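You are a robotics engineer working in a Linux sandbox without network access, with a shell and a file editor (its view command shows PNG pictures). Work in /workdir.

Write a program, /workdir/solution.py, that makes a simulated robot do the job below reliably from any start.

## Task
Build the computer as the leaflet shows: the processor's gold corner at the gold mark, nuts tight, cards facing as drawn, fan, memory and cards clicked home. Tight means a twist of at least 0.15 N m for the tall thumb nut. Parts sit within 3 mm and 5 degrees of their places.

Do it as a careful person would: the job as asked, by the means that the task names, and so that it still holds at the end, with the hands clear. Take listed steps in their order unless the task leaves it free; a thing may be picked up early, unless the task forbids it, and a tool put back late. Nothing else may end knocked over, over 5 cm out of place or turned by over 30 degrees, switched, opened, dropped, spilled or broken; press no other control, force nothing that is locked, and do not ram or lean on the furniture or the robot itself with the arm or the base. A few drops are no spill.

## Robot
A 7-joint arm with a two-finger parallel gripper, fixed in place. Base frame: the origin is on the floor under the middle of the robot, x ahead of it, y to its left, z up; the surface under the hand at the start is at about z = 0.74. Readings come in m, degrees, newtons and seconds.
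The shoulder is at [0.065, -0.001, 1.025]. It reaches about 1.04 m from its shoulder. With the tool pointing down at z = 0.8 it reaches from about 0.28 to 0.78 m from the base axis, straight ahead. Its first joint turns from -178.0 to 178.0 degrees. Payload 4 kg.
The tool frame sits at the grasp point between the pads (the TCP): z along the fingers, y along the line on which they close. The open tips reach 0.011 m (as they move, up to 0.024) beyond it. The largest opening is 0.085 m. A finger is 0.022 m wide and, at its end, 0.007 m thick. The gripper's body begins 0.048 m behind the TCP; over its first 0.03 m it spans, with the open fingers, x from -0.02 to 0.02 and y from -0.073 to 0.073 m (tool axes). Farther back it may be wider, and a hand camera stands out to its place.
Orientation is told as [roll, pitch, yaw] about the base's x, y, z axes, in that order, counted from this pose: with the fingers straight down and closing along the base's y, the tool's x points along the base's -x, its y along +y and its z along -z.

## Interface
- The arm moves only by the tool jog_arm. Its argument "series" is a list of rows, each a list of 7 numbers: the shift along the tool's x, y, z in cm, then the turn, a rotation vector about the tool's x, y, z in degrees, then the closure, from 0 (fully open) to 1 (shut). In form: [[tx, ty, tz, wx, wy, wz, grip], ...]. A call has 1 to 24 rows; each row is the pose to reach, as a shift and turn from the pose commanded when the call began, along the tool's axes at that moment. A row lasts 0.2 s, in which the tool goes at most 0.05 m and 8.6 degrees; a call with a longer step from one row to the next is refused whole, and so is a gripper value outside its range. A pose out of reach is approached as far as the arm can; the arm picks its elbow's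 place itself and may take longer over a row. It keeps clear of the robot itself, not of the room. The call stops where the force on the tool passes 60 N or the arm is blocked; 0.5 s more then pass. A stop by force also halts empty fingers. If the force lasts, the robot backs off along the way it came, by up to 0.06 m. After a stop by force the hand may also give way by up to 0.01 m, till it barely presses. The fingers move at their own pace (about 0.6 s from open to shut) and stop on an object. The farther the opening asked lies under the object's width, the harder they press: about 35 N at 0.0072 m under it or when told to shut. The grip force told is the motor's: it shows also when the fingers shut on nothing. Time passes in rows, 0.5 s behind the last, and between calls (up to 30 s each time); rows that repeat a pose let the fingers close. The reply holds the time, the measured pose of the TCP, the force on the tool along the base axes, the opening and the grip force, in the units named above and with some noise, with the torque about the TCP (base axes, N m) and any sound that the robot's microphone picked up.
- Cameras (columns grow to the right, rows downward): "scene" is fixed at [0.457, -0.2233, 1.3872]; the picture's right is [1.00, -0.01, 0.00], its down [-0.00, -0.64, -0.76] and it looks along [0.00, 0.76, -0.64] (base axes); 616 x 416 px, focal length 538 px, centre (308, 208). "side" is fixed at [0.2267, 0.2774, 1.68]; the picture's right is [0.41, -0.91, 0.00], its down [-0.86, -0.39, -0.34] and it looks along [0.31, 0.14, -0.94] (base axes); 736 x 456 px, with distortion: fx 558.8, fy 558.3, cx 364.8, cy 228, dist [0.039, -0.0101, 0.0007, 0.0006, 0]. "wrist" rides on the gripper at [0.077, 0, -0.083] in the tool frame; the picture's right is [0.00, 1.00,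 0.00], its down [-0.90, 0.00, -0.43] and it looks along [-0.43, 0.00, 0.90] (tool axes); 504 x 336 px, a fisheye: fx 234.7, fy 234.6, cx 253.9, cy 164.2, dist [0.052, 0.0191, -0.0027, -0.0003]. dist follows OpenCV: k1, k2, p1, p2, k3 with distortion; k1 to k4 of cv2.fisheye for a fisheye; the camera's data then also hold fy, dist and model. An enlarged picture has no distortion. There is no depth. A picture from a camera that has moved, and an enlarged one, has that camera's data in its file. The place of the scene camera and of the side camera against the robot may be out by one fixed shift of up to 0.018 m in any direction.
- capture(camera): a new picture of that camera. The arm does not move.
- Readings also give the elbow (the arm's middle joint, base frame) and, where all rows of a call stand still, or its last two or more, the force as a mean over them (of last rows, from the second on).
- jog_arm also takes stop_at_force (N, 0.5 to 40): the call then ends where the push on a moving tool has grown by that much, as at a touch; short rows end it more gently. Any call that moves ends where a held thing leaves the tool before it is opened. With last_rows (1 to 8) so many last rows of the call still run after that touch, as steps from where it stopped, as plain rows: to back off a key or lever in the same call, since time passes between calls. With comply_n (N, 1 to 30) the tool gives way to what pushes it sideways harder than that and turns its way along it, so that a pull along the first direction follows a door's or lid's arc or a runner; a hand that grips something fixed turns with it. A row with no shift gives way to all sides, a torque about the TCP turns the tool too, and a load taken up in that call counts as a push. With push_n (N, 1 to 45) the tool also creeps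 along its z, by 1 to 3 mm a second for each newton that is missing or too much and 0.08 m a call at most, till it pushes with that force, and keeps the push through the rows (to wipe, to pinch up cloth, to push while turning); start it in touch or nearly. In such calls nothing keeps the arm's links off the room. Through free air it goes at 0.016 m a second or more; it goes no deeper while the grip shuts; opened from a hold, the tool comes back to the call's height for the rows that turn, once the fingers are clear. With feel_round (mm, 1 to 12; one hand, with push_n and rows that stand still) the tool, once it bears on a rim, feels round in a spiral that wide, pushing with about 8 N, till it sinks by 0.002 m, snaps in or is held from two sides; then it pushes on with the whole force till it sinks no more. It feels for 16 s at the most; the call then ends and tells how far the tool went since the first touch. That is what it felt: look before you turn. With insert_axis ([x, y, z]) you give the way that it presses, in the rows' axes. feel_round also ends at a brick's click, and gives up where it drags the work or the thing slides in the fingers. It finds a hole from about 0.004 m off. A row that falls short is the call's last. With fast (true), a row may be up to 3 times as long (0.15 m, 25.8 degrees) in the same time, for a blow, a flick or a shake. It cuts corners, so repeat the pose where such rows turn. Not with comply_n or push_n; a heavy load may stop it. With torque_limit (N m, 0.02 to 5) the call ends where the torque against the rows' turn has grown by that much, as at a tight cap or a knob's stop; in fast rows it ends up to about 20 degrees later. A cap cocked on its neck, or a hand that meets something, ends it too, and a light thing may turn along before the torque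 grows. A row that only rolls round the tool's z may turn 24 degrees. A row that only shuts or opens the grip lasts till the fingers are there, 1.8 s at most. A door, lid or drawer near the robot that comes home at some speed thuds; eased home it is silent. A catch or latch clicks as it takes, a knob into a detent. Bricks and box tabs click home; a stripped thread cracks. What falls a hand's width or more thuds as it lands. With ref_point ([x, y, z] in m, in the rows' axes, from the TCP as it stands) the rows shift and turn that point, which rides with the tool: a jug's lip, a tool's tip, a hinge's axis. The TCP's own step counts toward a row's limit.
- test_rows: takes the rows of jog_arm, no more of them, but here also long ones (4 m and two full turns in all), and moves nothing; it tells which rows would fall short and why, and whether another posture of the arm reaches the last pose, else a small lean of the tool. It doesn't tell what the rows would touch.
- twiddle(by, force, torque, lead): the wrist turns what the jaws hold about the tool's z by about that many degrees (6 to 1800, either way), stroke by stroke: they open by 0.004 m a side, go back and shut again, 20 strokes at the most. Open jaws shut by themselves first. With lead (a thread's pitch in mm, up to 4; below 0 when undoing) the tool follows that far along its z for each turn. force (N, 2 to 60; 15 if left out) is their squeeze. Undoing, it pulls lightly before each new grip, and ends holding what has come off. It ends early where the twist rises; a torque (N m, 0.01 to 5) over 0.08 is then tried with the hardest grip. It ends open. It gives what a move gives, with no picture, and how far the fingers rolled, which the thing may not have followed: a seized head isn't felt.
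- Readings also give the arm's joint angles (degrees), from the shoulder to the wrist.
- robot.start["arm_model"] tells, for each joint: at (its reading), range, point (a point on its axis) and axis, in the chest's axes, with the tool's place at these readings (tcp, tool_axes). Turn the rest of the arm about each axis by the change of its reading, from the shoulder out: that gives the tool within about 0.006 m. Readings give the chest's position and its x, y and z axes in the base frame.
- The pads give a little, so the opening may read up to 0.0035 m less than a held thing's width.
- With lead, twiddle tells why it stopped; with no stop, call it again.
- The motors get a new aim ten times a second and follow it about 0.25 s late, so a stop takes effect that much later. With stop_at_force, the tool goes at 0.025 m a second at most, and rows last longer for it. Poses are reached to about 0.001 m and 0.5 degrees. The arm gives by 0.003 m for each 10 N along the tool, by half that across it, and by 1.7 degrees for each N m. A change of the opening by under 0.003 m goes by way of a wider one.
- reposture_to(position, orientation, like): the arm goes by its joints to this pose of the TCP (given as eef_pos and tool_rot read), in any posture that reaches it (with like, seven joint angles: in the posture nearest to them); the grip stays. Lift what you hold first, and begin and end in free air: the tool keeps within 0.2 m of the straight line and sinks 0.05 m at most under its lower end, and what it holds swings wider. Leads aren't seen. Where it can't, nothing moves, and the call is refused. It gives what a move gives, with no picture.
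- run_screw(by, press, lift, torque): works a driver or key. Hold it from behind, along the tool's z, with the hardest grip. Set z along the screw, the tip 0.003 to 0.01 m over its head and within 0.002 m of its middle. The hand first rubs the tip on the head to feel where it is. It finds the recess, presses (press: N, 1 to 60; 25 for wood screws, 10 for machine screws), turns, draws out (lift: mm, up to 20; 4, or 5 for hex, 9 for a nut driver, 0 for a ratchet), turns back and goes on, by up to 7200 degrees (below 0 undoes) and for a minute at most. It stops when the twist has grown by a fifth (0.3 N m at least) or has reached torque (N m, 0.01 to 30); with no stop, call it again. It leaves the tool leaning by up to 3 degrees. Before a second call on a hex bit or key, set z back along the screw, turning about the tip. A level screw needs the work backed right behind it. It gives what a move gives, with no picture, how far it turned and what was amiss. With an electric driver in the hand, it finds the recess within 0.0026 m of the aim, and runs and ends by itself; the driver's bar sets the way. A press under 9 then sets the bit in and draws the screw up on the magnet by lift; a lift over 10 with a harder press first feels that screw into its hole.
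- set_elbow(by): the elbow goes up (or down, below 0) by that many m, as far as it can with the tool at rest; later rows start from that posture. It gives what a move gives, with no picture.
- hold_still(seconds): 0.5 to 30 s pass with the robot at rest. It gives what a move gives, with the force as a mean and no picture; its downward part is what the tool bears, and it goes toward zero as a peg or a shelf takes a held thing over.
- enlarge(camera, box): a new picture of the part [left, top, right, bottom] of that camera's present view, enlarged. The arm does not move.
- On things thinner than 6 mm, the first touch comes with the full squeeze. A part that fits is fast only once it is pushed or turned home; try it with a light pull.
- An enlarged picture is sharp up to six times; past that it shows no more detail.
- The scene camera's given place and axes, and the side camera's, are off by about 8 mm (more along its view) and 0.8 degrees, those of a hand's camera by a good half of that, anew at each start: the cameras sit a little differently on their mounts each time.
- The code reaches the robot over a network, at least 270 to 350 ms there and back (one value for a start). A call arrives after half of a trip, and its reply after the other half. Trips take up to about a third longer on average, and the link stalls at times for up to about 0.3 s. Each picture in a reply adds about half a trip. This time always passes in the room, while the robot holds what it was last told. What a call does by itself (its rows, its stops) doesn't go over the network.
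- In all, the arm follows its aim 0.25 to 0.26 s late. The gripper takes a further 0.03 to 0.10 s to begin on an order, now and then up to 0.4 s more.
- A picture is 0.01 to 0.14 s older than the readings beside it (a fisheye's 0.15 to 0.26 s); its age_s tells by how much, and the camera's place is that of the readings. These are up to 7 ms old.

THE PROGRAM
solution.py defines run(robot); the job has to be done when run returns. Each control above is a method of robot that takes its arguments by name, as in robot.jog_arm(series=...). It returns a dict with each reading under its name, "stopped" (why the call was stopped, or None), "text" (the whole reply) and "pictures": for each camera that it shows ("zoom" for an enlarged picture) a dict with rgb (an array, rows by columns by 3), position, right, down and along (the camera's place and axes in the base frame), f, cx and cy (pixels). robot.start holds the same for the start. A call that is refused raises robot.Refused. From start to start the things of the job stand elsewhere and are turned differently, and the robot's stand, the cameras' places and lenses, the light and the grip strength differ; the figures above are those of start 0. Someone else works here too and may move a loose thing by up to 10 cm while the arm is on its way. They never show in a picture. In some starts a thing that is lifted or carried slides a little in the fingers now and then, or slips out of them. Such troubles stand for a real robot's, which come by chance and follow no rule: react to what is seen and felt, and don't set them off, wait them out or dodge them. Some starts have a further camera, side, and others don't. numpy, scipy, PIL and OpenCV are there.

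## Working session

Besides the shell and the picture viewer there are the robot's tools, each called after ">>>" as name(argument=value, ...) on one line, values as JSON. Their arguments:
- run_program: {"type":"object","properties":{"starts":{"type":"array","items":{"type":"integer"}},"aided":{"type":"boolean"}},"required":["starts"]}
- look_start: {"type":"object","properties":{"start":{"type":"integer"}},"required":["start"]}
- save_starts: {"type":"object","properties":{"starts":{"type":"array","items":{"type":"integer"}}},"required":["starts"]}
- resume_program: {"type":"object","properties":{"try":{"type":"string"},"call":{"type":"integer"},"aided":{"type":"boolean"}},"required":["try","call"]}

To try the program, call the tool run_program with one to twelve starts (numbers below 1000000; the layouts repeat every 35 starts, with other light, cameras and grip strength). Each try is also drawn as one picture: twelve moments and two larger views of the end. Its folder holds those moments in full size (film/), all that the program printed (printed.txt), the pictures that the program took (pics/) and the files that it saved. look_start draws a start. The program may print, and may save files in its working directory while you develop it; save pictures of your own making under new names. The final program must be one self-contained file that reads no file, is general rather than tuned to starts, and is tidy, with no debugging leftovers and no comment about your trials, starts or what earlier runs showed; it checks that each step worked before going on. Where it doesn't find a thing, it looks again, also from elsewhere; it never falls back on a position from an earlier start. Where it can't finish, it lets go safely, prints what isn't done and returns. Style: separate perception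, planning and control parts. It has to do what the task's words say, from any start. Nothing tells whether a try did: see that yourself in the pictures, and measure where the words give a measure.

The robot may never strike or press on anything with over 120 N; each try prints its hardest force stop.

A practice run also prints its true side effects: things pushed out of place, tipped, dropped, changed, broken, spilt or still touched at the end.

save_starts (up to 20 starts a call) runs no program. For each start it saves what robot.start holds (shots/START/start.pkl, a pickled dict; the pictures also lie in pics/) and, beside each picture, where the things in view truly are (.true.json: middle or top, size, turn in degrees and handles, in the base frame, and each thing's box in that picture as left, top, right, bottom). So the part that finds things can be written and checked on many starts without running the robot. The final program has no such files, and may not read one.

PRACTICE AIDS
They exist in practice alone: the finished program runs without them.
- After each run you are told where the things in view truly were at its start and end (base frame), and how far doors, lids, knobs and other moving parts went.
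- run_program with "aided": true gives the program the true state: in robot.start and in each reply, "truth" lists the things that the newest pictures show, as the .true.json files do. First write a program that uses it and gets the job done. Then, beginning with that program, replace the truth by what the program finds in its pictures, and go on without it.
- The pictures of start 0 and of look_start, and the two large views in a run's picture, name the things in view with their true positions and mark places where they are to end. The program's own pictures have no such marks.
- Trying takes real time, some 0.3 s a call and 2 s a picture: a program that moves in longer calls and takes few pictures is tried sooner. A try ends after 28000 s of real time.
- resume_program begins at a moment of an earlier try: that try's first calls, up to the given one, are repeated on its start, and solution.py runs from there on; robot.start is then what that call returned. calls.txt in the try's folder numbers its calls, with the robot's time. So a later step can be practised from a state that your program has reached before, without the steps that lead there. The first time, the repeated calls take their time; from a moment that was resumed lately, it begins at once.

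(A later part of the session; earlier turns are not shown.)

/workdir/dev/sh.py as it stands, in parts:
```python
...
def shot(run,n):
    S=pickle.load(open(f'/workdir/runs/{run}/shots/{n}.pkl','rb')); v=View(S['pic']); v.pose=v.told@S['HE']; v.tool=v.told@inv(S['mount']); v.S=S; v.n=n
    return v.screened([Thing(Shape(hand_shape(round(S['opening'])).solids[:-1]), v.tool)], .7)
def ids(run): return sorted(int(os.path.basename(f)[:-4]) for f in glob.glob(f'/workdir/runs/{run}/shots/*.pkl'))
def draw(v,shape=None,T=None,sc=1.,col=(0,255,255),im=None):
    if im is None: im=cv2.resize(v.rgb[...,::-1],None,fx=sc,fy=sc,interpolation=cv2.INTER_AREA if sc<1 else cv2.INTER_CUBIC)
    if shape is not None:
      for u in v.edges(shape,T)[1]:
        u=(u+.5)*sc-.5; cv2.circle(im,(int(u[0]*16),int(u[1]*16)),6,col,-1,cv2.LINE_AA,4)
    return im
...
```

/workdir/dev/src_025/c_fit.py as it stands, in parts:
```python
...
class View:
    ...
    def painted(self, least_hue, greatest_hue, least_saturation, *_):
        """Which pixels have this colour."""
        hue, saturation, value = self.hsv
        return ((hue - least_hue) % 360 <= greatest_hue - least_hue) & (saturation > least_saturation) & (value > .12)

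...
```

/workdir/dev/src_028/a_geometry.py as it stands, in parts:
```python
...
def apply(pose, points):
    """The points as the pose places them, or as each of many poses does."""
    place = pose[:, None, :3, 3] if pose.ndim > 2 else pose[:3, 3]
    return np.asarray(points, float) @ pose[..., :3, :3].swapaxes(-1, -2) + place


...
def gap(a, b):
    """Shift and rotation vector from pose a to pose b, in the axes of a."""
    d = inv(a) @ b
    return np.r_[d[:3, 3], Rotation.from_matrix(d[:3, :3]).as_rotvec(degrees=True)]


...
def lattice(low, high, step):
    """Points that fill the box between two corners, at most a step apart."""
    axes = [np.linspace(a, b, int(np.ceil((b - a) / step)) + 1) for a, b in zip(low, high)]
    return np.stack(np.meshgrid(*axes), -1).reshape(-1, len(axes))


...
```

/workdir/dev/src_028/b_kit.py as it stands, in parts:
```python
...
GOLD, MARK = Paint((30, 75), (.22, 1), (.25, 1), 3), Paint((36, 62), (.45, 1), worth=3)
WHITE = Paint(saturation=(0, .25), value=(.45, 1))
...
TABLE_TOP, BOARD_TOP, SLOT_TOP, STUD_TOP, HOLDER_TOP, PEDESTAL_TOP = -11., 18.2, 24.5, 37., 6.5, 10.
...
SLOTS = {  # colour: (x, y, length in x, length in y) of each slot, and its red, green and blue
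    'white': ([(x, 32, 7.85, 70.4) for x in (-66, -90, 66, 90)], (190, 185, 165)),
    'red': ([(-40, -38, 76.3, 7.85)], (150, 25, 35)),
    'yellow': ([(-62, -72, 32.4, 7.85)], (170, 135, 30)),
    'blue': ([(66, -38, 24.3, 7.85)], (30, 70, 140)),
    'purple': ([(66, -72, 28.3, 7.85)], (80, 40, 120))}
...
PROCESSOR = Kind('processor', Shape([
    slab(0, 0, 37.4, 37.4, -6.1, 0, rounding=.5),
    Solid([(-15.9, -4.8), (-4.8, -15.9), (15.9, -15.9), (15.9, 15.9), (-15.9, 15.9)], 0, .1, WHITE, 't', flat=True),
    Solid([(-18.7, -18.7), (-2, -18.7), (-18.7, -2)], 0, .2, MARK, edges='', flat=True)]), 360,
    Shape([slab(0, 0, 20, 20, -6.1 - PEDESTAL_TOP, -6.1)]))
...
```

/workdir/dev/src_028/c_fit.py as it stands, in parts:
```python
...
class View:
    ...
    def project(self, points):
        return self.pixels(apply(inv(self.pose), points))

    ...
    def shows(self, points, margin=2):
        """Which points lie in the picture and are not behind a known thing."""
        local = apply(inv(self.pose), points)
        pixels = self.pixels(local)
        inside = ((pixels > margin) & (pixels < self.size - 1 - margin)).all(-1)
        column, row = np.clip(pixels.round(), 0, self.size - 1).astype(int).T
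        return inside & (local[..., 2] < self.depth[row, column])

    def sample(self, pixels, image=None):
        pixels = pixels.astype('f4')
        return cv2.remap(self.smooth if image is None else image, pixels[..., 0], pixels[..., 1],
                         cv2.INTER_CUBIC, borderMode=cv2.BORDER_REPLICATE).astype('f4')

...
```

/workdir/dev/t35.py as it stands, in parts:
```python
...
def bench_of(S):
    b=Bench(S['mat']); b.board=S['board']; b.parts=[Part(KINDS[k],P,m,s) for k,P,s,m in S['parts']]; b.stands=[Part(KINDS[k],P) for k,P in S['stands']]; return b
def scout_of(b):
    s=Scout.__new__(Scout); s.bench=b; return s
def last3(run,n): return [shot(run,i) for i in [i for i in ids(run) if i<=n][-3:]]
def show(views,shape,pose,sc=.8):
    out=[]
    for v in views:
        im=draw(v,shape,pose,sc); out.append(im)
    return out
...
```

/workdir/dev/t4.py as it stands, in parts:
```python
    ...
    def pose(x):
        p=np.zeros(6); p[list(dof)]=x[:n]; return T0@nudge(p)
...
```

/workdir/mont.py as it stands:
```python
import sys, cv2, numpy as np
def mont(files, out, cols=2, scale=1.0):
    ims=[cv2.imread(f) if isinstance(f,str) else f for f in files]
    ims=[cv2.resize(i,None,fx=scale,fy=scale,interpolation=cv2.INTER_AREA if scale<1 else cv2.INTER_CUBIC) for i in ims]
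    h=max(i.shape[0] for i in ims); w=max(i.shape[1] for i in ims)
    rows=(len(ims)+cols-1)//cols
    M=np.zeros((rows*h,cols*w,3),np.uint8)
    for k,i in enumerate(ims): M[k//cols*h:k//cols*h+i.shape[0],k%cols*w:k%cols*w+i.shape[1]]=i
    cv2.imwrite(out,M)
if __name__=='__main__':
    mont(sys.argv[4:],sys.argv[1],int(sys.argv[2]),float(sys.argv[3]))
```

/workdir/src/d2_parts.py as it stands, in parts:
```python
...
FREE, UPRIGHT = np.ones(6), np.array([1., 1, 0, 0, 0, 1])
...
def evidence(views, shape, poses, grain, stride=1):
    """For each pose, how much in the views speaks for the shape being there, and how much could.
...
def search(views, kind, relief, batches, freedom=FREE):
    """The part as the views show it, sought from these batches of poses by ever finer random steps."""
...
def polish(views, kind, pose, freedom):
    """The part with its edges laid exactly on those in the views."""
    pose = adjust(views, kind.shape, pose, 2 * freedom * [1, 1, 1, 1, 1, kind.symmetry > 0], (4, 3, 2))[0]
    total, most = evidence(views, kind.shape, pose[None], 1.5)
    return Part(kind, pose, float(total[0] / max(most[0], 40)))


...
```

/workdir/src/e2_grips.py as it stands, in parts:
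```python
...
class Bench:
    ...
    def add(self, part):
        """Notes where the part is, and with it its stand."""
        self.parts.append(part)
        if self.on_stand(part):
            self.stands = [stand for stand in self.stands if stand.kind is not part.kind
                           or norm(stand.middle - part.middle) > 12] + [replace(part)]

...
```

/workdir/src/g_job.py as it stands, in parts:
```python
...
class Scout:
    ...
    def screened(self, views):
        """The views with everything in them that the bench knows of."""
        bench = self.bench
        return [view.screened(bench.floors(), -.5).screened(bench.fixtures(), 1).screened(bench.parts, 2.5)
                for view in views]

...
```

```bash
cd /workdir; cut -c1-210 runs/030_start180/log.txt | grep -v "ease\|survey" | head -90
```

```text
[16 27s] calibrated [414.  477.3 751.2  -0.   -0.  -45. ] [-2.9  3.1 -2.2 -0.1  0.4 -0.2] 0.97
[46 92s] == processor
[52 134s] measure processor 0.83 [-0.   0.1  0.6] 0.11 10.60
[52 134s]   true off [0.  0.3 0.2] tilt 0.00 0
[52 134s] plan 1 lean 0.00 0.00 to [-0. 32.] 0.00 area 65.00
[55 143s] hover [-0.2 -0.7  0. ] 0.75 0.44
[57 148s] grip [-0.6 -1.   0.2  0.1  0.   0.1] [-0.7 -0.9  0.2  0.1  0.   0.1] 37.80 32.10 [ 0.1 -0.1  0.2]
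[62 157s]   in hand proces [-0.2  0.1 -0.2] tilt 1 0.10
[62 157s] board [ 0.1 -0.1  0. ] 0.99
[64 164s] tap [0 0] [-0.2 -0.2  0.1 -0.1  0.  -0.1] [-0.6 -0.6  0.7]
[73 183s] board [-0.2  0.1 -0. ] 0.94
[73 183s] confirm processor [ 0.7 -0.2  3.8] 197.71 0.80
[73 183s] SETBACK the processor does not show in its place
[81 200s] measure processor 0.32 [-0.1  0.2 -3.8] 0.50 20.40
[81 200s]   true off [0.9 0.5 0.6] tilt 0.50 0
[81 200s] plan 1 lean 0.50 0.00 to [-0. 32.] 0.00 area 26.00
[84 210s] hover [-0.  -0.1 -0. ] 0.83 0.31
[86 215s] grip [-0.5  0.9  0.2 -0.  -0.  -0.1] [ 0.3  1.3 -2.8 -0.   0.3 -0. ] 0.20 21.70 [ 0.3 -0.4  3. ]
[87 217s] SETBACK the fingers did not close on the processor
[94 234s] board [0.1 0.1 0. ] 1.00
[100 246s] measure processor 0.82 [-0.6  0.1  3.8] 177.02 24.25
[100 246s]   true off [-0.8  0.6  4.5] tilt 177.02 0
[106 260s] spots [array([-189.6, -144.2]), array([-174.9, -101.5]), array([-145.6, -144.2])]
[106 260s] plan 0 lean 12.87 75.00 to [-174.9  -98.4] 90.00 area 46.00
[109 271s] hover [-0.6 -0.2  0. ] 0.45 0.55
[111 277s] grip [-0.6  0.6 -0.1 -0.2  0.1  0.3] [-0.3  0.8 -2.4 -0.2  0.2  0.3] 0.00 23.30 [-2.6  3.3  2.7]
[112 278s] SETBACK the fingers did not close on the processor
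[119 296s] measure processor 0.75 [ 0.4 -0.7  0.2] 175.88 24.41
[119 296s]   true off [ 0.7 -1.1  4.6] tilt 175.88 0
[125 310s] spots [array([-189.6, -144.2]), array([-174.9, -101.5]), array([-145.6, -144.2])]
[125 310s] plan 0 lean 31.89 60.00 to [-174.9  -98.4] 90.00 area 14.00
[128 321s] hover [-0.8  0.6  0. ] 0.47 0.42
[130 327s] grip [ 0.6  1.7 -1.4 -0.1 -0.3  0. ] [ 0.6  1.1 -2.5 -0.   0.2  0.5] 0.10 25.90 [-1.7 -3.3  2.5]
[131 328s] SETBACK the fingers did not close on the processor
[138 344s] board [ 0.4  1.9 -0. ] 1.00
[144 356s] measure processor 0.74 [ 1.5  1.7 -0.3] 179.47 24.16
[144 356s]   true off [ 1.1 -0.4  4.4] tilt 179.47 0
[150 370s] spots [array([-189.6, -144.2]), array([-174.9, -101.5]), array([-145.6, -144.2])]
[150 370s] plan 0 lean 14.84 75.00 to [-174.9  -98.4] 90.00 area 55.50
[153 381s] hover [-1.   0.1 -0. ] 0.42 0.51
[155 386s] grip [ 1.2 -0.4  0.9  0.  -0.1  0. ] [ 1.2 -0.3  0.6  0.  -0.1  0. ] 37.90 31.80 [-0.  0. -0.]
[161 405s] tap [0 0] [-0.4  0.8 -0.3 -0.2  0.   0.1] [0.5 0.3 1. ]
[170 426s] measure processor 0.63 [2.5 3.5 0.3] 89.69 15.95
[170 426s]   true off [ 0.1 -0.3  0.2] tilt 89.69 90
[176 437s] spots [array([-189.6, -144.2]), array([-145.6, -144.2]), array([-233.7, -144.2])]
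[176 437s] plan 0 lean 14.69 75.00 to [-233.7 -144.2] 0.00 area 18.00
[179 446s] hover [-0.  -0.1 -0.2] 0.55 0.56
[181 452s] grip [-0.3 -1.3 -1.3  0.1 -0.1 -0.1] [-0.5 -1.1 -1.4  0.1 -0.1 -0.1] 37.70 32.10 [-0.1 -0.  -0.1]
[187 472s] tap [0 0] [ 0.5  0.   0.2 -0.2 -0.3  0. ] [0.  0.1 0.5]
[196 491s] measure processor 0.90 [ 1.   0.4 -0. ] 179.84 -0.02
[196 491s]   true off [0.9 0.  0.2] tilt 179.84 180
[202 502s] spots [array([-174.9, -144.2]), array([-174.9, -101.5]), array([-130.9, -144.2])]
[202 502s] plan 0 lean 39.84 50.00 to [-171.9 -144.2] 90.00 area 15.00
[205 512s] hover [-0.1 -0.2  0. ] 0.60 0.90
[207 517s] grip [-0.6 -0.  -0.2 -0.  -0.1  0.1] [-0.6  0.1 -0.2 -0.  -0.1  0.1] 37.50 31.90 [-0.1  0.1 -0. ]
[219 545s] tap [0 0] [-27.9 -11.7   3.   10.5   3.7  16.7] [0.2 0.2 0. ]
[219 545s] SETBACK the processor does not go into its place
[225 565s] tap [0 0] [-0.3  0.5 -0.1 -0.1 -0.1  0. ] [0.9 0.5 0.5]
[235 588s] measure processor 0.89 [-0.2  0.4  0.2] 179.97 0.24
[235 588s]   true off [ 0.6 -0.1  0.5] tilt 179.97 180
[242 606s] spots [array([-174.9, -144.2]), array([-174.9, -101.5]), array([-130.9, -144.2])]
[242 606s] plan 0 lean 44.99 45.00 to [-171.9 -144.2] 90.00 area 15.00
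[245 616s] hover [-0.2  0.2  0. ] 0.76 0.91
[247 621s] grip [ 0.8 -0.7  0.1 -0.2 -0.1  0.1] [ 0.1 -1.  -0.8 -0.3 -0.1  0. ] 37.60 31.40 [-0.   0.   0.2]
[258 647s] tap [0 0] [-29.4 -15.2   0.7   5.    7.5  11.9] [-0.2  0.2  0.2]
[258 647s] SETBACK the processor does not go into its place
[264 665s] tap [0 0] [-0.5  1.2 -0.1 -0.1  0.1 -0.1] [1.1 0.1 0.6]
[274 695s] board [-0.1 -0.2 -0. ] 0.99
[281 709s] measure processor 0.92 [ 0.1 -0.8 -0.5] 179.75 -0.12
[281 709s]   true off [ 0.5 -0.   0.1] tilt 179.75 180
[288 726s] spots [array([-189.6, -115.7]), array([-145.6, -144.2]), array([-160.2,  -87.3])]
[288 726s] plan 0 lean 39.77 50.00 to [-186.6 -115.7] 90.00 area 13.00
[291 737s] hover [ 0.1 -0.1  0. ] 0.55 0.91
[293 742s] grip [ 0.1 -0.1 -0.6 -0.   0.1  0.2] [ 0.1  0.1 -0.8 -0.   0.1  0.2] 37.40 32.10 [-0.1 -0.1  0.5]
[299 761s] tap [0 0] [ 0.4  0.1  0.1 -0.1 -0.2  0.2] [-0.2  0.4  0.9]
[309 780s] measure processor 0.77 [ 0.5 -0.1  0. ] 89.86 15.69
[309 780s]   true off [ 0.7  0.5 -0.1] tilt 89.86 90
[316 797s] spots [array([-145.6, -144.2]), array([-233.7, -144.2]), array([-219. ,  -73.1])]
[316 797s] plan 0 lean 39.86 50.00 to [-233.7 -144.2] 0.00 area 14.50
[319 811s] hover [-0.   0.1 -0.7] 0.26 0.28
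[319 811s] SETBACK the processor has moved
[327 840s] measure processor 0.84 [-0.   0.1  0.2] 89.94 15.85
[327 840s]   true off [0.7 0.5 0.1] tilt 89.94 90
[327 840s] plan 1 lean 74.94 15.00 to [ 0.4 33.8] 0.00 area 27.00
[331 853s] hover [-0.2 -0.  -0.2] 0.90 0.86
[333 858s] grip [ 0.7  0.5  0.3 -0.1 -0.  -0.1] [ 0.8  0.2  0.3 -0.   0.1 -0.1] 37.80 32.20 [-0.3 -0.1  0.1]
[338 870s]   in hand proces [-0.2  0.4  0.2] tilt 3 3.05
[338 870s] board [-0.1  1.2  0. ] 0.75
[340 877s] tap [0 0] [ 0.1  0.6  1.2  3.   0.2 -0.3] [0.1 1.3 0.8]
[349 896s] board [ 0.2 -1.2  0. ] 0.92
```

```bash
cd /workdir; cat dev/t35.py dev/sh.py; cut -c1-200 runs/030_start181/log.txt | grep -v "ease\|survey" | sed -n '1,200p' | grep -n "==\|SETBACK\|shove\|measure\|true off\|plan" | tail -60
```

```text
from sh import *
def bench_of(S):
    b=Bench(S['mat']); b.board=S['board']; b.parts=[Part(KINDS[k],P,m,s) for k,P,s,m in S['parts']]; b.stands=[Part(KINDS[k],P) for k,P in S['stands']]; return b
def scout_of(b):
    s=Scout.__new__(Scout); s.bench=b; return s
def last3(run,n): return [shot(run,i) for i in [i for i in ids(run) if i<=n][-3:]]
def show(views,shape,pose,sc=.8):
    out=[]
    for v in views:
        im=draw(v,shape,pose,sc); out.append(im)
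    return out
if __name__=='__main__':
    ims=[]
    vs=last3('026_start1',52); b=bench_of(vs[0].S); st=min((s for s in b.stands if s.kind is MEMORY),key=lambda s:norm(b.on_mat(s.middle)))
    vs=scout_of(b).screened(vs); ims+=show(vs,MEMORY.shape,st.pose)
    for v in vs: print(evidence([v],MEMORY.shape,st.pose[None],1.5))
    ims+=[cv2.resize(cv2.cvtColor((255*v.painted(MEMORY.shape.solids[0].paint)).astype('u1'),cv2.COLOR_GRAY2BGR),None,fx=.8,fy=.8) for v in vs]
    vs=last3('026_start3',88); b=bench_of(vs[0].S); p=[p for p in b.parts if p.kind is PROCESSOR][0]; b.parts.remove(p)
    vs=scout_of(b).screened(vs); ims+=show(vs,PROCESSOR.shape,p.pose)
    mont(ims,'/workdir/v/a.png',3,1)
import sys,time,pickle,glob,re,os; sys.path[:0]=['/workdir','/workdir/src','/workdir/dev']
os.environ['OMP_NUM_THREADS']=os.environ['OPENBLAS_NUM_THREADS']='1'
from g_job import *
import lay
cv2.setNumThreads(1)
from mont import mont
np.set_printoptions(precision=1,suppress=True,linewidth=200)
KINDS={k.name:k for k in (PROCESSOR,SINK,NUT,FAN,MEMORY,BLUE,RED,PURPLE,YELLOW)}
def shot(run,n):
    S=pickle.load(open(f'/workdir/runs/{run}/shots/{n}.pkl','rb')); v=View(S['pic']); v.pose=v.told@S['HE']; v.tool=v.told@inv(S['mount']); v.S=S; v.n=n
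    return v.screened([Thing(Shape(hand_shape(round(S['opening'])).solids[:-1]), v.tool)], .7)
def ids(run): return sorted(int(os.path.basename(f)[:-4]) for f in glob.glob(f'/workdir/runs/{run}/shots/*.pkl'))
def draw(v,shape=None,T=None,sc=1.,col=(0,255,255),im=None):
    if im is None: im=cv2.resize(v.rgb[...,::-1],None,fx=sc,fy=sc,interpolation=cv2.INTER_AREA if sc<1 else cv2.INTER_CUBIC)
    if shape is not None:
      for u in v.edges(shape,T)[1]:
        u=(u+.5)*sc-.5; cv2.circle(im,(int(u[0]*16),int(u[1]*16)),6,col,-1,cv2.LINE_AA,4)
    return im
import d1_board,d2_parts,e2_grips,g_job,f_arm
def _note(*a): print(*a)
for _m in (d1_board,d2_parts,e2_grips,g_job,f_arm): _m.note=_note
20:[90 218s] SETBACK practice drop
22:[104 251s] measure heat sink 0.66 [-0.1 -0.3 -0.2] 17.95 30.87
23:[104 251s]   true off [ 0.7  0.4 -1.5] tilt 17.95 18
24:[104 251s] plan 1 lean 2.95 15.00 to [ 0.  31.9] 0.00 area 335.50
32:[126 302s] == memory module
33:[132 314s] measure memory module 0.74 [-0.  -0.   0.1] 0.15 1.63
34:[132 314s]   true off [-0.1 -0.   0.9] tilt 0.00 0
35:[132 314s] plan 0 lean 0.00 0.00 to [-65.9  31.9] 0.00 area 337.50
45:[159 375s] == blue flash drive
46:[165 388s] measure blue flash drive 0.80 [-0.2 -0.1 -0.4] 0.22 1.06
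47:[165 388s]   true off [ 0.1 -0.2  1.2] tilt 0.00 0
48:[165 388s] plan 0 lean 0.00 0.00 to [ 66.1 -38.2] 0.00 area 442.00
52:[176 416s] SETBACK practice drop
54:[189 444s] measure blue flash drive 0.62 [ 0.2 -0.1 -0.1] 179.52 0.05
55:[189 444s]   true off [-0.1  0.3  0.8] tilt 179.52 180
57:[195 459s] shove [96.9 27.4] [139.4  16. ]
58:[202 489s] SETBACK the fingers have no room at the blue flash drive
60:[215 513s] measure blue flash drive 0.67 [-0.4  4.3 -0.1] 179.81 -0.02
61:[215 513s]   true off [ 0.3 -0.2  0.7] tilt 179.81 180
63:[221 528s] shove [137.9  18.7] [180.4   7.3]
64:[227 550s] SETBACK the fingers have no room at the blue flash drive
65:[234 562s] measure blue flash drive 0.61 [-7.9 13.  -7.1] 91.90 -7.09
66:[240 574s] measure blue flash drive 0.65 [ 2.5 -4.4 -0.4] 90.07 -7.50
67:[240 574s]   true off [-0.6 -0.   0.2] tilt 90.07 90
69:[246 595s] shove [163.6   2.4] [207.6   2.4]
70:[252 620s] SETBACK the fingers have no room at the blue flash drive
72:[265 646s] measure blue flash drive 0.75 [-2.5  0.1  0.1] 90.14 -7.37
73:[265 646s]   true off [-0.1 -0.4  0.3] tilt 90.14 90
75:[271 668s] shove [276.6   1.9] [232.6   1.9]
76:[277 694s] SETBACK the fingers have no room at the blue flash drive
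77:[284 708s] measure blue flash drive 0.64 [ 4.9 -2.7 -0.2] 90.08 -7.55
78:[284 708s]   true off [-0.1  0.3  0.1] tilt 90.08 90
80:[290 724s] shove [168.6   3.7] [212.6   3.7]
81:[296 746s] SETBACK the fingers have no room at the blue flash drive
83:[309 772s] measure blue flash drive 0.77 [-6.7 26.  -0.1] 89.23 -7.64
84:[315 785s] measure blue flash drive 0.73 [ 0.1 -0.2  0.3] 90.24 -7.29
85:[315 785s]   true off [-0.   0.2  0.4] tilt 90.24 90
87:[321 803s] shove [258.9   8.6] [243.5  12.8]
88:[328 828s] SETBACK the fingers have no room at the blue flash drive
89:[335 840s] measure blue flash drive 0.72 [ 2.2 -2.1 -0.3] 89.68 -7.59
90:[335 840s]   true off [-0.1  0.4  0.1] tilt 89.68 90
92:[341 860s] SETBACK the fingers have no room at the blue flash drive
94:[354 890s] measure blue flash drive 0.70 [ 0.2 -0.2  0.1] 89.59 -7.46
95:[354 890s]   true off [0.1 0.2 0.2] tilt 89.59 90
97:[360 909s] SETBACK the fingers have no room at the blue flash drive
99:[362 918s] == purple radio card
100:[368 930s] measure purple radio card 0.68 [ 0.1 -0.1 -0. ] 0.73 1.50
101:[368 930s]   true off [-0.4  0.4  1.2] tilt 0.00 0
102:[368 930s] plan 0 lean 0.00 0.00 to [ 65.9 -72. ] 0.00 area 336.00
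112:[395 986s] == memory module
115:[401 998s] == blue flash drive
116:[407 1011s] measure blue flash drive 0.72 [-0.2  0.3 -0. ] 89.25 -7.50
117:[407 1011s]   true off [-0.1  0.5  0.2] tilt 89.25 90
119:[413 1029s] SETBACK the fingers have no room at the blue flash drive
120:[421 1052s] measure blue flash drive 0.70 [-2.3  4.5  0.2] 89.82 -7.27
121:[421 1052s]   true off [-2.4  5.   0.4] tilt 89.82 90
123:[427 1068s] SETBACK the fingers have no room at the blue flash drive
125:[440 1096s] measure blue flash drive 0.69 [ 2.3 -4.7  0. ] 89.94 -7.26
126:[440 1096s]   true off [-0.2  0.3  0.4] tilt 89.94 90
128:[446 1114s] SETBACK the fingers have no room at the blue flash drive
```

```bash
cd /workdir/dev; cat > t52.py <<'E'
from t35 import *
vs=last3('030_start180',73); b=bench_of(vs[0].S); p=[p for p in b.parts if p.kind is PROCESSOR][0]; b.parts.remove(p)
vs=scout_of(b).screened(vs)
print([evidence([v],PROCESSOR.shape,p.pose[None],1.5) for v in vs])
q=polish(vs,PROCESSOR,p.pose,FREE/4); print(q.merit, gap(p.pose,q.pose))
ims=show(vs,PROCESSOR.shape,p.pose)
for pt in (WHITE,MARK):
    ims+=[cv2.resize(cv2.cvtColor(v.painted(pt),cv2.COLOR_GRAY2BGR),None,fx=.8,fy=.8) for v in vs]
mont(ims,'/workdir/v/a.png',3,1)
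for v in vs:
    c=v.sample(v.project(apply(p.pose,lattice((-10,-5,0),(10,10,0),5)))[None]).mean(1)[0]; print(c, cv2.cvtColor(c[None,None].astype('u1'),cv2.COLOR_RGB2HSV))
E
python t52.py
```

```text
[(array([99.5]), array([330.9])), (array([97.9]), array([321.])), (array([89.9]), array([334.7]))]
0.30865172014152736 [ 0.4 -0.2 -0.1  0.2  0.   0.1]
[206.5 165.6 144.2] [[[ 10  77 206]]]
[226.2 181.9 158.8] [[[ 10  77 226]]]
[218.9 175.9 153.3] [[[ 10  76 218]]]
```

View /workdir/v/a.png

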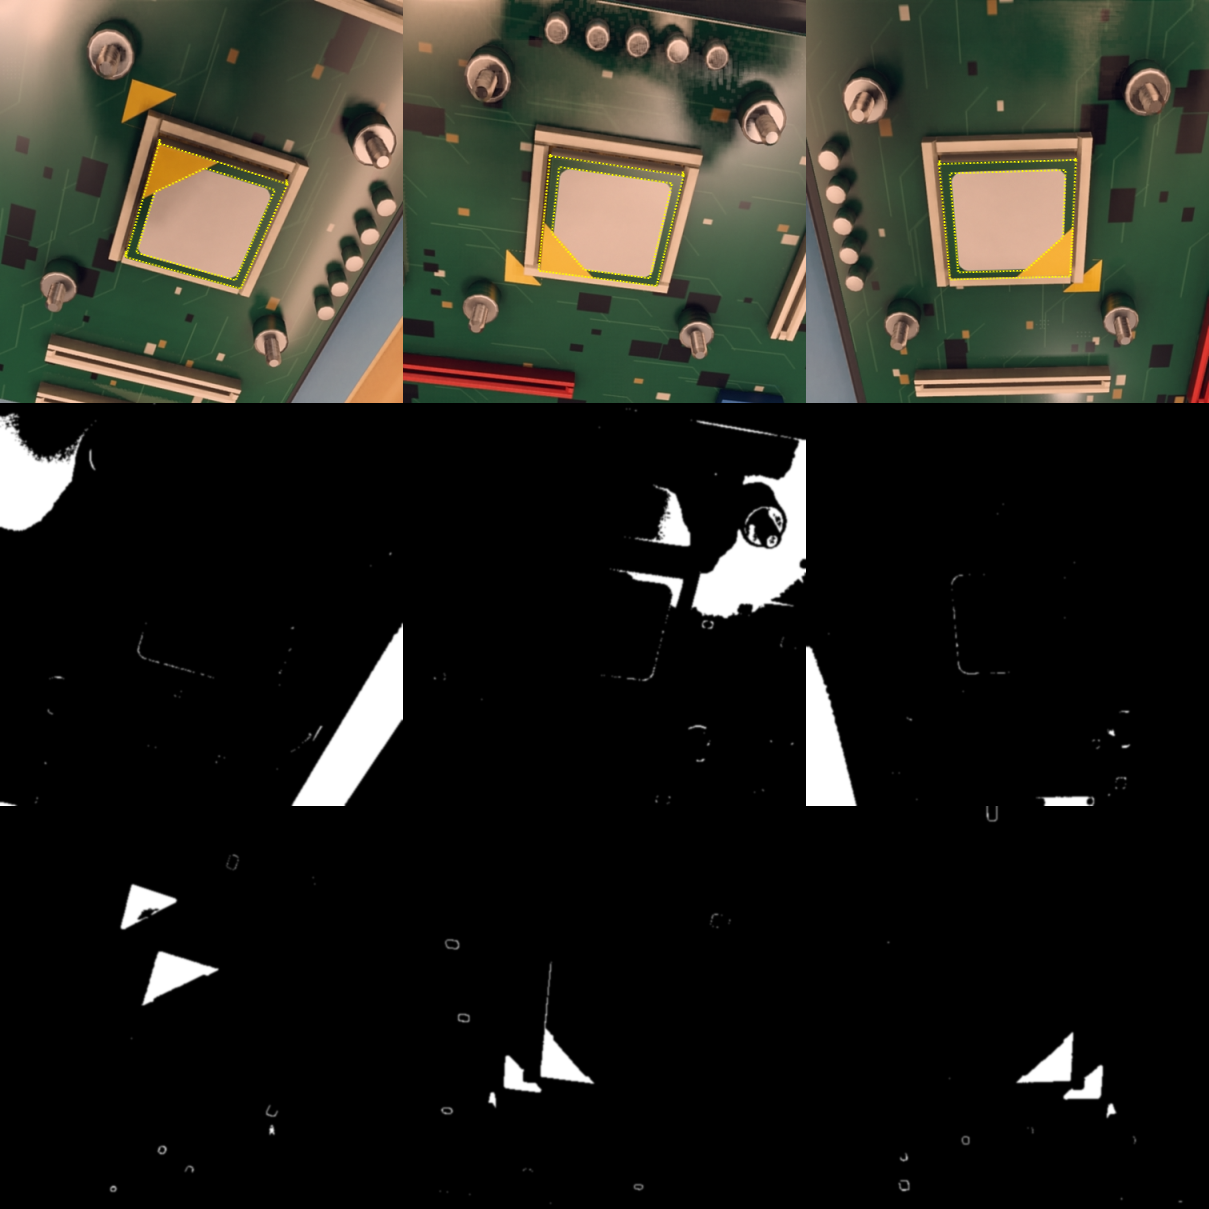

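```bash
cd /workdir/dev; cat > t53.py <<'E'
from t35 import *
import re
ims=[]
for run in sorted(glob.glob('/workdir/runs/0[23][0-9]_start*')):
    run=os.path.basename(run)
    if run[:3] not in ('026','027','028','030') or not os.path.exists(f'/workdir/runs/{run}/log.txt'): continue
    L=open(f'/workdir/runs/{run}/log.txt').read()
    m=re.search(r'\[(\d+) \d+s\] confirm processor',L); m0=re.search(r'\[(\d+) \d+s\] measure processor ([\d.]+)',L)
    if not m or not ids(run): continue
    vs=last3(run,int(m[1])); b=bench_of(vs[0].S); p=[p for p in b.parts if p.kind is PROCESSOR][0]
    o=[]
    for v in vs:
        c=v.sample(v.project(apply(p.pose,lattice((-10,-5,0),(10,10,0),5)))[None]).mean(1)[0]; h=cv2.cvtColor(c[None,None].astype('u1'),cv2.COLOR_RGB2HSV)[0,0]
        c=v.sample(v.project(apply(p.pose,lattice((-16,-16,0),(-12,-12,0),2)))[None]).mean(1)[0]; g=cv2.cvtColor(c[None,None].astype('u1'),cv2.COLOR_RGB2HSV)[0,0]
        o.append(f'{2*int(h[0]):3d} {h[1]/255:.2f} {h[2]/255:.2f} | {2*int(g[0])} {g[1]/255:.2f}')
    print(run,o, re.search(r'confirm processor.* ([\d.-]+)\n',L)[1], m0[2])
vs=last3('030_start180',196)+last3('030_start180',52)
mont([draw(v,sc=.7) for v in vs],'/workdir/v/a.png',3,1)
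E
python t53.py
```

```text
026_start0 [' 26 0.05 0.69 | 44 0.81', ' 24 0.05 0.82 | 46 0.82', ' 28 0.05 0.83 | 46 0.84'] 0.83 0.77
026_start3 [' 60 0.02 0.78 | 48 0.84', ' 60 0.01 0.86 | 50 0.65', ' 60 0.02 0.83 | 50 0.71'] 0.83 0.83
027_start4 [' 38 0.12 0.80 | 44 0.84', ' 38 0.10 0.85 | 46 0.78', ' 38 0.11 0.84 | 46 0.80'] 0.85 0.80
028_start140 [' 16 0.04 0.93 | 46 0.73', ' 22 0.04 0.94 | 52 0.47', ' 20 0.04 0.92 | 50 0.59'] 0.87 0.81
028_start143 [' 42 0.05 0.78 | 46 0.85', ' 38 0.05 0.86 | 48 0.64', ' 38 0.05 0.82 | 48 0.70'] 0.87 0.82
028_start145 [' 20 0.10 0.82 | 44 0.83', ' 20 0.09 0.77 | 46 0.78', ' 20 0.09 0.74 | 42 0.85'] 0.88 0.85
028_start147 [' 18 0.11 0.71 | 40 0.85', ' 22 0.11 0.69 | 44 0.83', ' 20 0.11 0.76 | 44 0.84'] 0.87 0.83
028_start151 [' 38 0.10 0.81 | 46 0.70', ' 36 0.10 0.86 | 48 0.69', ' 36 0.12 0.67 | 48 0.78'] 0.87 0.84
028_start156 [' 16 0.05 0.69 | 42 0.83', ' 20 0.04 0.82 | 46 0.80', ' 14 0.05 0.76 | 46 0.84'] 0.87 0.84
028_start163 [' 24 0.09 0.88 | 46 0.67', ' 24 0.09 0.85 | 46 0.64', ' 22 0.10 0.76 | 46 0.73'] 0.87 0.83
028_start164 [' 24 0.07 0.74 | 44 0.76', ' 24 0.07 0.75 | 46 0.82', ' 24 0.07 0.68 | 46 0.87'] 0.86 0.81
028_start166 ['240 0.00 0.73 | 46 0.76', '240 0.00 0.72 | 50 0.81', '240 0.00 0.76 | 48 0.84'] 0.86 0.82
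028_start167 [' 28 0.11 0.85 | 44 0.85', ' 30 0.11 0.83 | 44 0.61', ' 28 0.12 0.85 | 46 0.63'] 0.87 0.83
028_start169 [' 28 0.12 0.93 | 44 0.77', ' 28 0.13 0.85 | 46 0.80', ' 28 0.14 0.86 | 48 0.85'] 0.88 0.82
028_start173 [' 22 0.16 0.95 | 40 0.83', ' 24 0.16 0.93 | 48 0.80', ' 24 0.16 0.85 | 44 0.86'] 0.87 0.82
030_start143 [' 42 0.05 0.84 | 46 0.84', ' 38 0.05 0.84 | 48 0.64', ' 38 0.05 0.83 | 48 0.67'] 0.87 0.83
030_start173 [' 24 0.17 0.96 | 40 0.83', ' 24 0.16 0.93 | 48 0.80', ' 24 0.16 0.85 | 44 0.86'] 0.87 0.82
030_start178 [' 14 0.04 0.84 | 46 0.83', ' 14 0.04 0.91 | 48 0.48', ' 16 0.05 0.95 | 52 0.53'] 0.85 0.83
030_start179 [' 28 0.06 0.75 | 44 0.83', ' 28 0.05 0.81 | 46 0.77', ' 30 0.05 0.73 | 48 0.81'] 0.85 0.81
030_start180 [' 20 0.30 0.81 | 36 0.89', ' 20 0.30 0.89 | 38 0.75', ' 20 0.30 0.85 | 38 0.78'] 0.80 0.83
030_start181 [' 14 0.08 0.87 | 44 0.76', ' 12 0.08 0.96 | 50 0.67', ' 14 0.08 0.79 | 46 0.73'] 0.87 0.80
```

View /workdir/v/a.png

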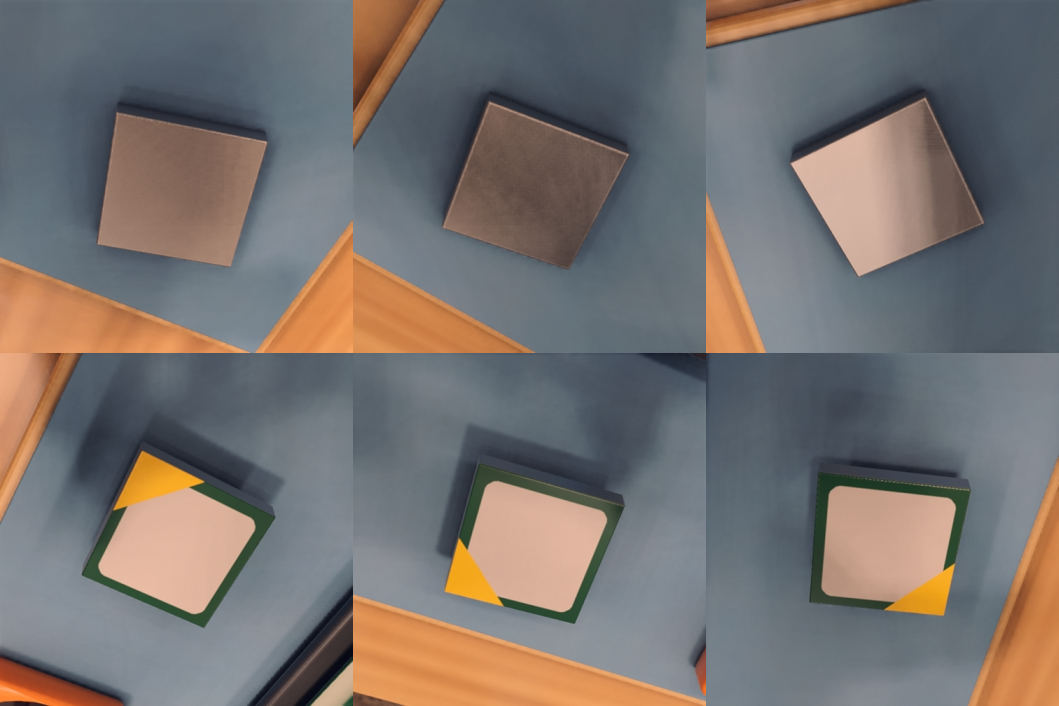

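```bash
cd /workdir/dev; cat > t54.py <<'E'
from t35 import *
import re
seen=set()
for run in sorted(glob.glob('/workdir/runs/0[23][0-9]_start*')):
    run=os.path.basename(run)
    if run[:3] not in ('026','027','028','029','030') or not os.path.exists(f'/workdir/runs/{run}/log.txt') or not ids(run): continue
    if run[4:] in seen: continue
    seen.add(run[4:])
    L=open(f'/workdir/runs/{run}/log.txt').read()
    I=ids(run); vs=[shot(run,i) for i in I[:7]]; board=shot(run,I[8]).S['board']; HE=shot(run,I[8]).S['HE']
    pts=np.concatenate([lattice((x+s*2.8,y-30,SLOT_TOP),(x+s*2.8,y+30,SLOT_TOP),4) for x,y,_,_ in SLOTS['white'][0] for s in (-1,1)])
    cs=[]
    for v in vs:
        v.pose=v.told@HE; P=apply(board,pts); P=P[v.shows(P)]
        cs.append(v.sample(v.project(P)[None])[0])
    c=np.concatenate(cs); r=np.median(c/c[:,1:2],0); 
    per=np.array([np.median(c/c[:,1:2],0) for c in cs if len(c)])
    m=re.search(r'\[(\d+) \d+s\] confirm processor',L); lid=''
    if m:
        vs=last3(run,int(m[1])); b=bench_of(vs[0].S); p=[p for p in b.parts if p.kind is PROCESSOR][0]
        cc=np.mean([v.sample(v.project(apply(p.pose,lattice((-10,-5,0),(10,10,0),5)))[None]).mean(1)[0] for v in vs],0); cc=cc/cc[1]
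        lid=f'{cc[0]:.2f} {cc[2]:.2f} -> {cc[0]/r[0]:.2f} {cc[2]/r[2]:.2f}'
    print(run,f'{r[0]:.2f} {r[2]:.2f} sd {per[:,0].std():.3f} {per[:,2].std():.3f} level {np.median(c[:,1]):.0f} |',lid)
E
python t54.py
```

```text
026_start0 1.03 0.93 sd 0.019 0.010 level 235 | 1.03 0.98 -> 1.00 1.06
026_start1 1.07 0.92 sd 0.006 0.003 level 227 | 
026_start2 1.06 0.88 sd 0.012 0.008 level 205 | 
026_start3 1.00 0.95 sd 0.005 0.016 level 236 | 1.00 0.99 -> 1.00 1.04
027_start4 1.05 0.89 sd 0.013 0.006 level 215 | 1.04 0.93 -> 0.99 1.05
028_start140 1.00 0.96 sd 0.007 0.016 level 246 | 1.03 0.99 -> 1.02 1.02
028_start143 1.02 0.93 sd 0.005 0.006 level 227 | 1.02 0.97 -> 1.00 1.04
028_start145 1.03 0.90 sd 0.050 0.016 level 81 | 1.07 0.97 -> 1.04 1.08
028_start147 1.09 0.91 sd 0.009 0.004 level 205 | 1.08 0.96 -> 0.99 1.06
028_start151 1.04 0.91 sd 0.005 0.006 level 228 | 1.05 0.94 -> 1.01 1.03
028_start156 1.05 0.93 sd 0.007 0.002 level 197 | 1.04 0.99 -> 0.98 1.06
028_start163 1.05 0.93 sd 0.008 0.004 level 227 | 1.06 0.96 -> 1.01 1.03
028_start164 1.05 0.92 sd 0.009 0.004 level 203 | 1.05 0.97 -> 1.00 1.05
028_start166 1.02 0.95 sd 0.005 0.003 level 212 | 1.00 1.00 -> 0.98 1.06
028_start167 1.04 0.92 sd 0.007 0.011 level 230 | 1.06 0.94 -> 1.02 1.02
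028_start169 1.02 0.91 sd 0.025 0.014 level 244 | 1.07 0.93 -> 1.05 1.03
028_start173 1.07 0.88 sd 0.032 0.027 level 231 | 1.11 0.93 -> 1.04 1.05
030_start174 1.06 0.90 sd 0.009 0.008 level 188 | 
030_start175 1.07 0.91 sd 0.009 0.008 level 228 | 
030_start176 1.04 0.90 sd 0.016 0.007 level 239 | 
030_start177 1.04 0.93 sd 0.010 0.008 level 224 | 
030_start178 1.02 0.96 sd 0.006 0.007 level 226 | 1.03 0.99 -> 1.01 1.03
030_start179 1.05 0.92 sd 0.006 0.005 level 213 | 1.03 0.97 -> 0.98 1.06
030_start180 1.21 0.85 sd 0.016 0.004 level 205 | 1.24 0.87 -> 1.03 1.03
030_start181 1.06 0.94 sd 0.006 0.002 level 218 | 1.07 0.98 -> 1.01 1.05
```

```bash
cd /workdir/dev; cat t40.py t34.py t49.py; grep -n "spots" ../runs/030_start181/log.txt | cut -c1-150; cat sub.py
```

```text
from t34 import *
def why(i):
    run,k,ns,c=D[i]; b=bench_for(run,shot(run,ns[0]).S); P=POSES[i]
    if k is NUT:
        way=np.cross(UP,P[:3,2]) if tilt_of(P)>5 else b.board[:3,1]; P=P@turn('z',np.degrees(np.arctan2(*(way@P[:3,1::-1])))-90)
    part=Part(k,P); b.parts.append(part); R=reach_for(run); pl=Planner(R,b,part); wp=Relief(b.mat,[part],pl.relief.heights)
    print(i,k.name,'tilt %.0f'%tilt_of(P),'near',[(p.kind.name[:4],int(norm(p.middle-part.middle)),int(tilt_of(p.pose))) for p in b.parts if p is not part and norm(p.middle-part.middle)<50])
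    for j,pinch in enumerate(PINCHES[k]):
        out=[]
        for lean in range(-180,180,10):
            r=[]
            for side in (0,180):
                st=pinch.stance(lean,side); tool=P@st
                if pl.strain(tool)==np.inf: continue
                area=pinch.grasp(st@frame(YIELDS)); ok=area>=4
                own=pl.room(wp,tool,pinch.opening,1)>=.3; cl=pl.crowding(tool,pinch.width)<np.inf
                r.append('R' if not pl.can_work_at(tool) else 'o' if not (ok&own).any() else 'c' if not (ok&own&cl).any() else '%d'%area[ok&own&cl].max())
            if r: out.append(f"{lean}({180-tilt_of(tool):.0f}):{'/'.join(r)}")
        if out: print('  p',j,' '.join(out))
for i in map(int,sys.argv[1:]): why(i)
from t30 import *
HOMES=[(MEMORY,x,65,90) for x in (145,182,219,256)]+[(RED,196,-28.4,0),(YELLOW,187,-88,0),(BLUE,220,-150,0),(PURPLE,135,-152,0)]
def stands(mat): return [Part(k,mat@shift(x,y,k.perch+k.height)@turn('z',a)@shift(*-k.shape.middle*[1,1,0])) for k,x,y,a in HOMES]
def bench_for(run,S):
    b=Bench(S['board']); b.stands=stands(b.mat)
    b.parts=[Part(KINDS[k],P,seated=s) for k,P,s,h in S['parts'] if k in KINDS]
    return b
def reach_for(run):
    s=int(run.split('start')[1]); return Reach(pickle.load(open(f'/workdir/shots/{s%35}/start.pkl','rb')))
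POSES=np.load('/workdir/dev/poses.npy')
def setup(i):
    run,k,ns,c=D[i]; b=bench_for(run,shot(run,ns[0]).S); P=POSES[i]
    if k is NUT:
        way=np.cross(UP,P[:3,2]) if tilt_of(P)>5 else b.board[:3,1]; P=P@turn('z',np.degrees(np.arctan2(*(way@P[:3,1::-1])))-90)
    part=Part(k,P); b.parts.append(part); return b,part,reach_for(run)
class Blind:
    def __init__(s,b): s.bench=b
    def tile_views(s,t): return []
g_job.looks_empty=lambda *a:True; g_job.note=lambda *a:None
def route(b,part,R):
    k=part.kind; t0=time.time(); all_=[s for kk,s in leaflet_steps(raised(SOCKET,BOARD_TOP)) if kk is k]
    seats=[s for s in all_ if not b.occupant(k,s)]
    if not seats: seats=all_; b.parts.remove(b.occupant(k,seats[0]))
    txt=f'{k.name[:4]} t{tilt_of(part.pose):.0f}'
    for step in range(5):
        pl=Planner(R,b,part)
        tr=pl.first_move(pl.stages(b.board@seats[0],[])) or pl.first_move(pl.stages(b.board@seats[0],Builder(Blind(b),None).free_spots(pl)))
        if not tr: txt+=' NONE'; break
        txt+=f" | p{PINCHES[k].index(tr.pinch)} {180-tilt_of(part.pose@inv(tr.held)):.0f}>{180-tilt_of(tr.goal.pose@inv(tr.held)):.0f} a{tr.pinch.grasp(inv(tr.held)[None])[0]:.0f} "+('seat' if tr.goal.is_seat else '%.0f,%.0f t%.0f'%(*b.on_mat(tr.goal.pose[:3,3]),tilt_of(tr.goal.pose)))
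        if tr.goal.is_seat: break
        part.pose=tr.goal.pose
    return txt+f' {time.time()-t0:.1f}s'
def one(i): return f'{i} '+route(*setup(i))
if __name__=='__main__':
    with Pool(2) as P:
        for r in P.imap(one,[int(a) for a in sys.argv[1:]] or range(len(D))): print(r)
from t34 import *
for i in map(int,sys.argv[1:]):
    b,part,R=setup(i); t0=time.time(); pl=Planner(R,b,part,0); s=pl.shove(); print(i,b.on_mat(part.middle),time.time()-t0,s and [apply(inv(b.mat),apply(x,[0,0,24.3])) for x in s])
    if s:
        d=(s[1]-s[0])[:3,3]; part.pose=shift(*(d-6*unit(d)))@part.pose; print(route(b,part,R))
76:[195 459s] spots [array([-234.3, -144.7]), array([-190.1, -144.7]), array([-175.4, -101.8])]
82:[221 528s] spots [array([-234.3, -144.7]), array([-190.1, -144.7]), array([-175.4, -101.8])]
88:[246 595s] spots [array([-234.3, -144.7]), array([-190.1, -144.7]), array([-175.4, -101.8])]
94:[271 668s] spots [array([-234.3, -144.7]), array([-190.1, -144.7]), array([-175.4, -101.8])]
99:[290 724s] spots [array([-234.3, -144.7]), array([-190.1, -144.7]), array([-175.4, -101.8])]
106:[321 803s] spots [array([-234.3, -144.7]), array([-190.1, -144.7]), array([-175.4, -101.8])]
111:[341 860s] spots [array([-234.3, -144.7]), array([-190.1, -144.7]), array([-175.4, -101.8])]
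116:[360 909s] spots [array([-234.3, -144.7]), array([-190.1, -144.7]), array([-175.4, -101.8])]
143:[413 1029s] spots [array([-234.3, -144.7]), array([-190.1, -144.7]), array([-175.4, -101.8])]
147:[427 1068s] spots [array([-234.3, -144.7]), array([-190.1, -144.7]), array([-175.4, -101.8])]
152:[446 1114s] spots [array([-234.3, -144.7]), array([-190.1, -144.7]), array([-175.4, -101.8])]
def sub(f,a,b):
    s=open('/workdir/src/'+f).read(); assert s.count(a)==1,(f,s.count(a),a); open('/workdir/src/'+f,'w').write(s.replace(a,b))
def between(f,a,b,new):
    s=open('/workdir/src/'+f).read(); i=s.index(a); j=s.index(b,i+1); open('/workdir/src/'+f,'w').write(s[:i]+new+s[j:])
```

```bash
cd /workdir/dev; cat > t55.py <<'E'
from t35 import *
ims=[]
for n in (189,215,240,315):
    ims+=[draw(v,sc=.6) for v in last3('030_start181',n)]
mont(ims,'/workdir/v/a.png',6,1)
E
python t55.py
```

```text
(no output)
```

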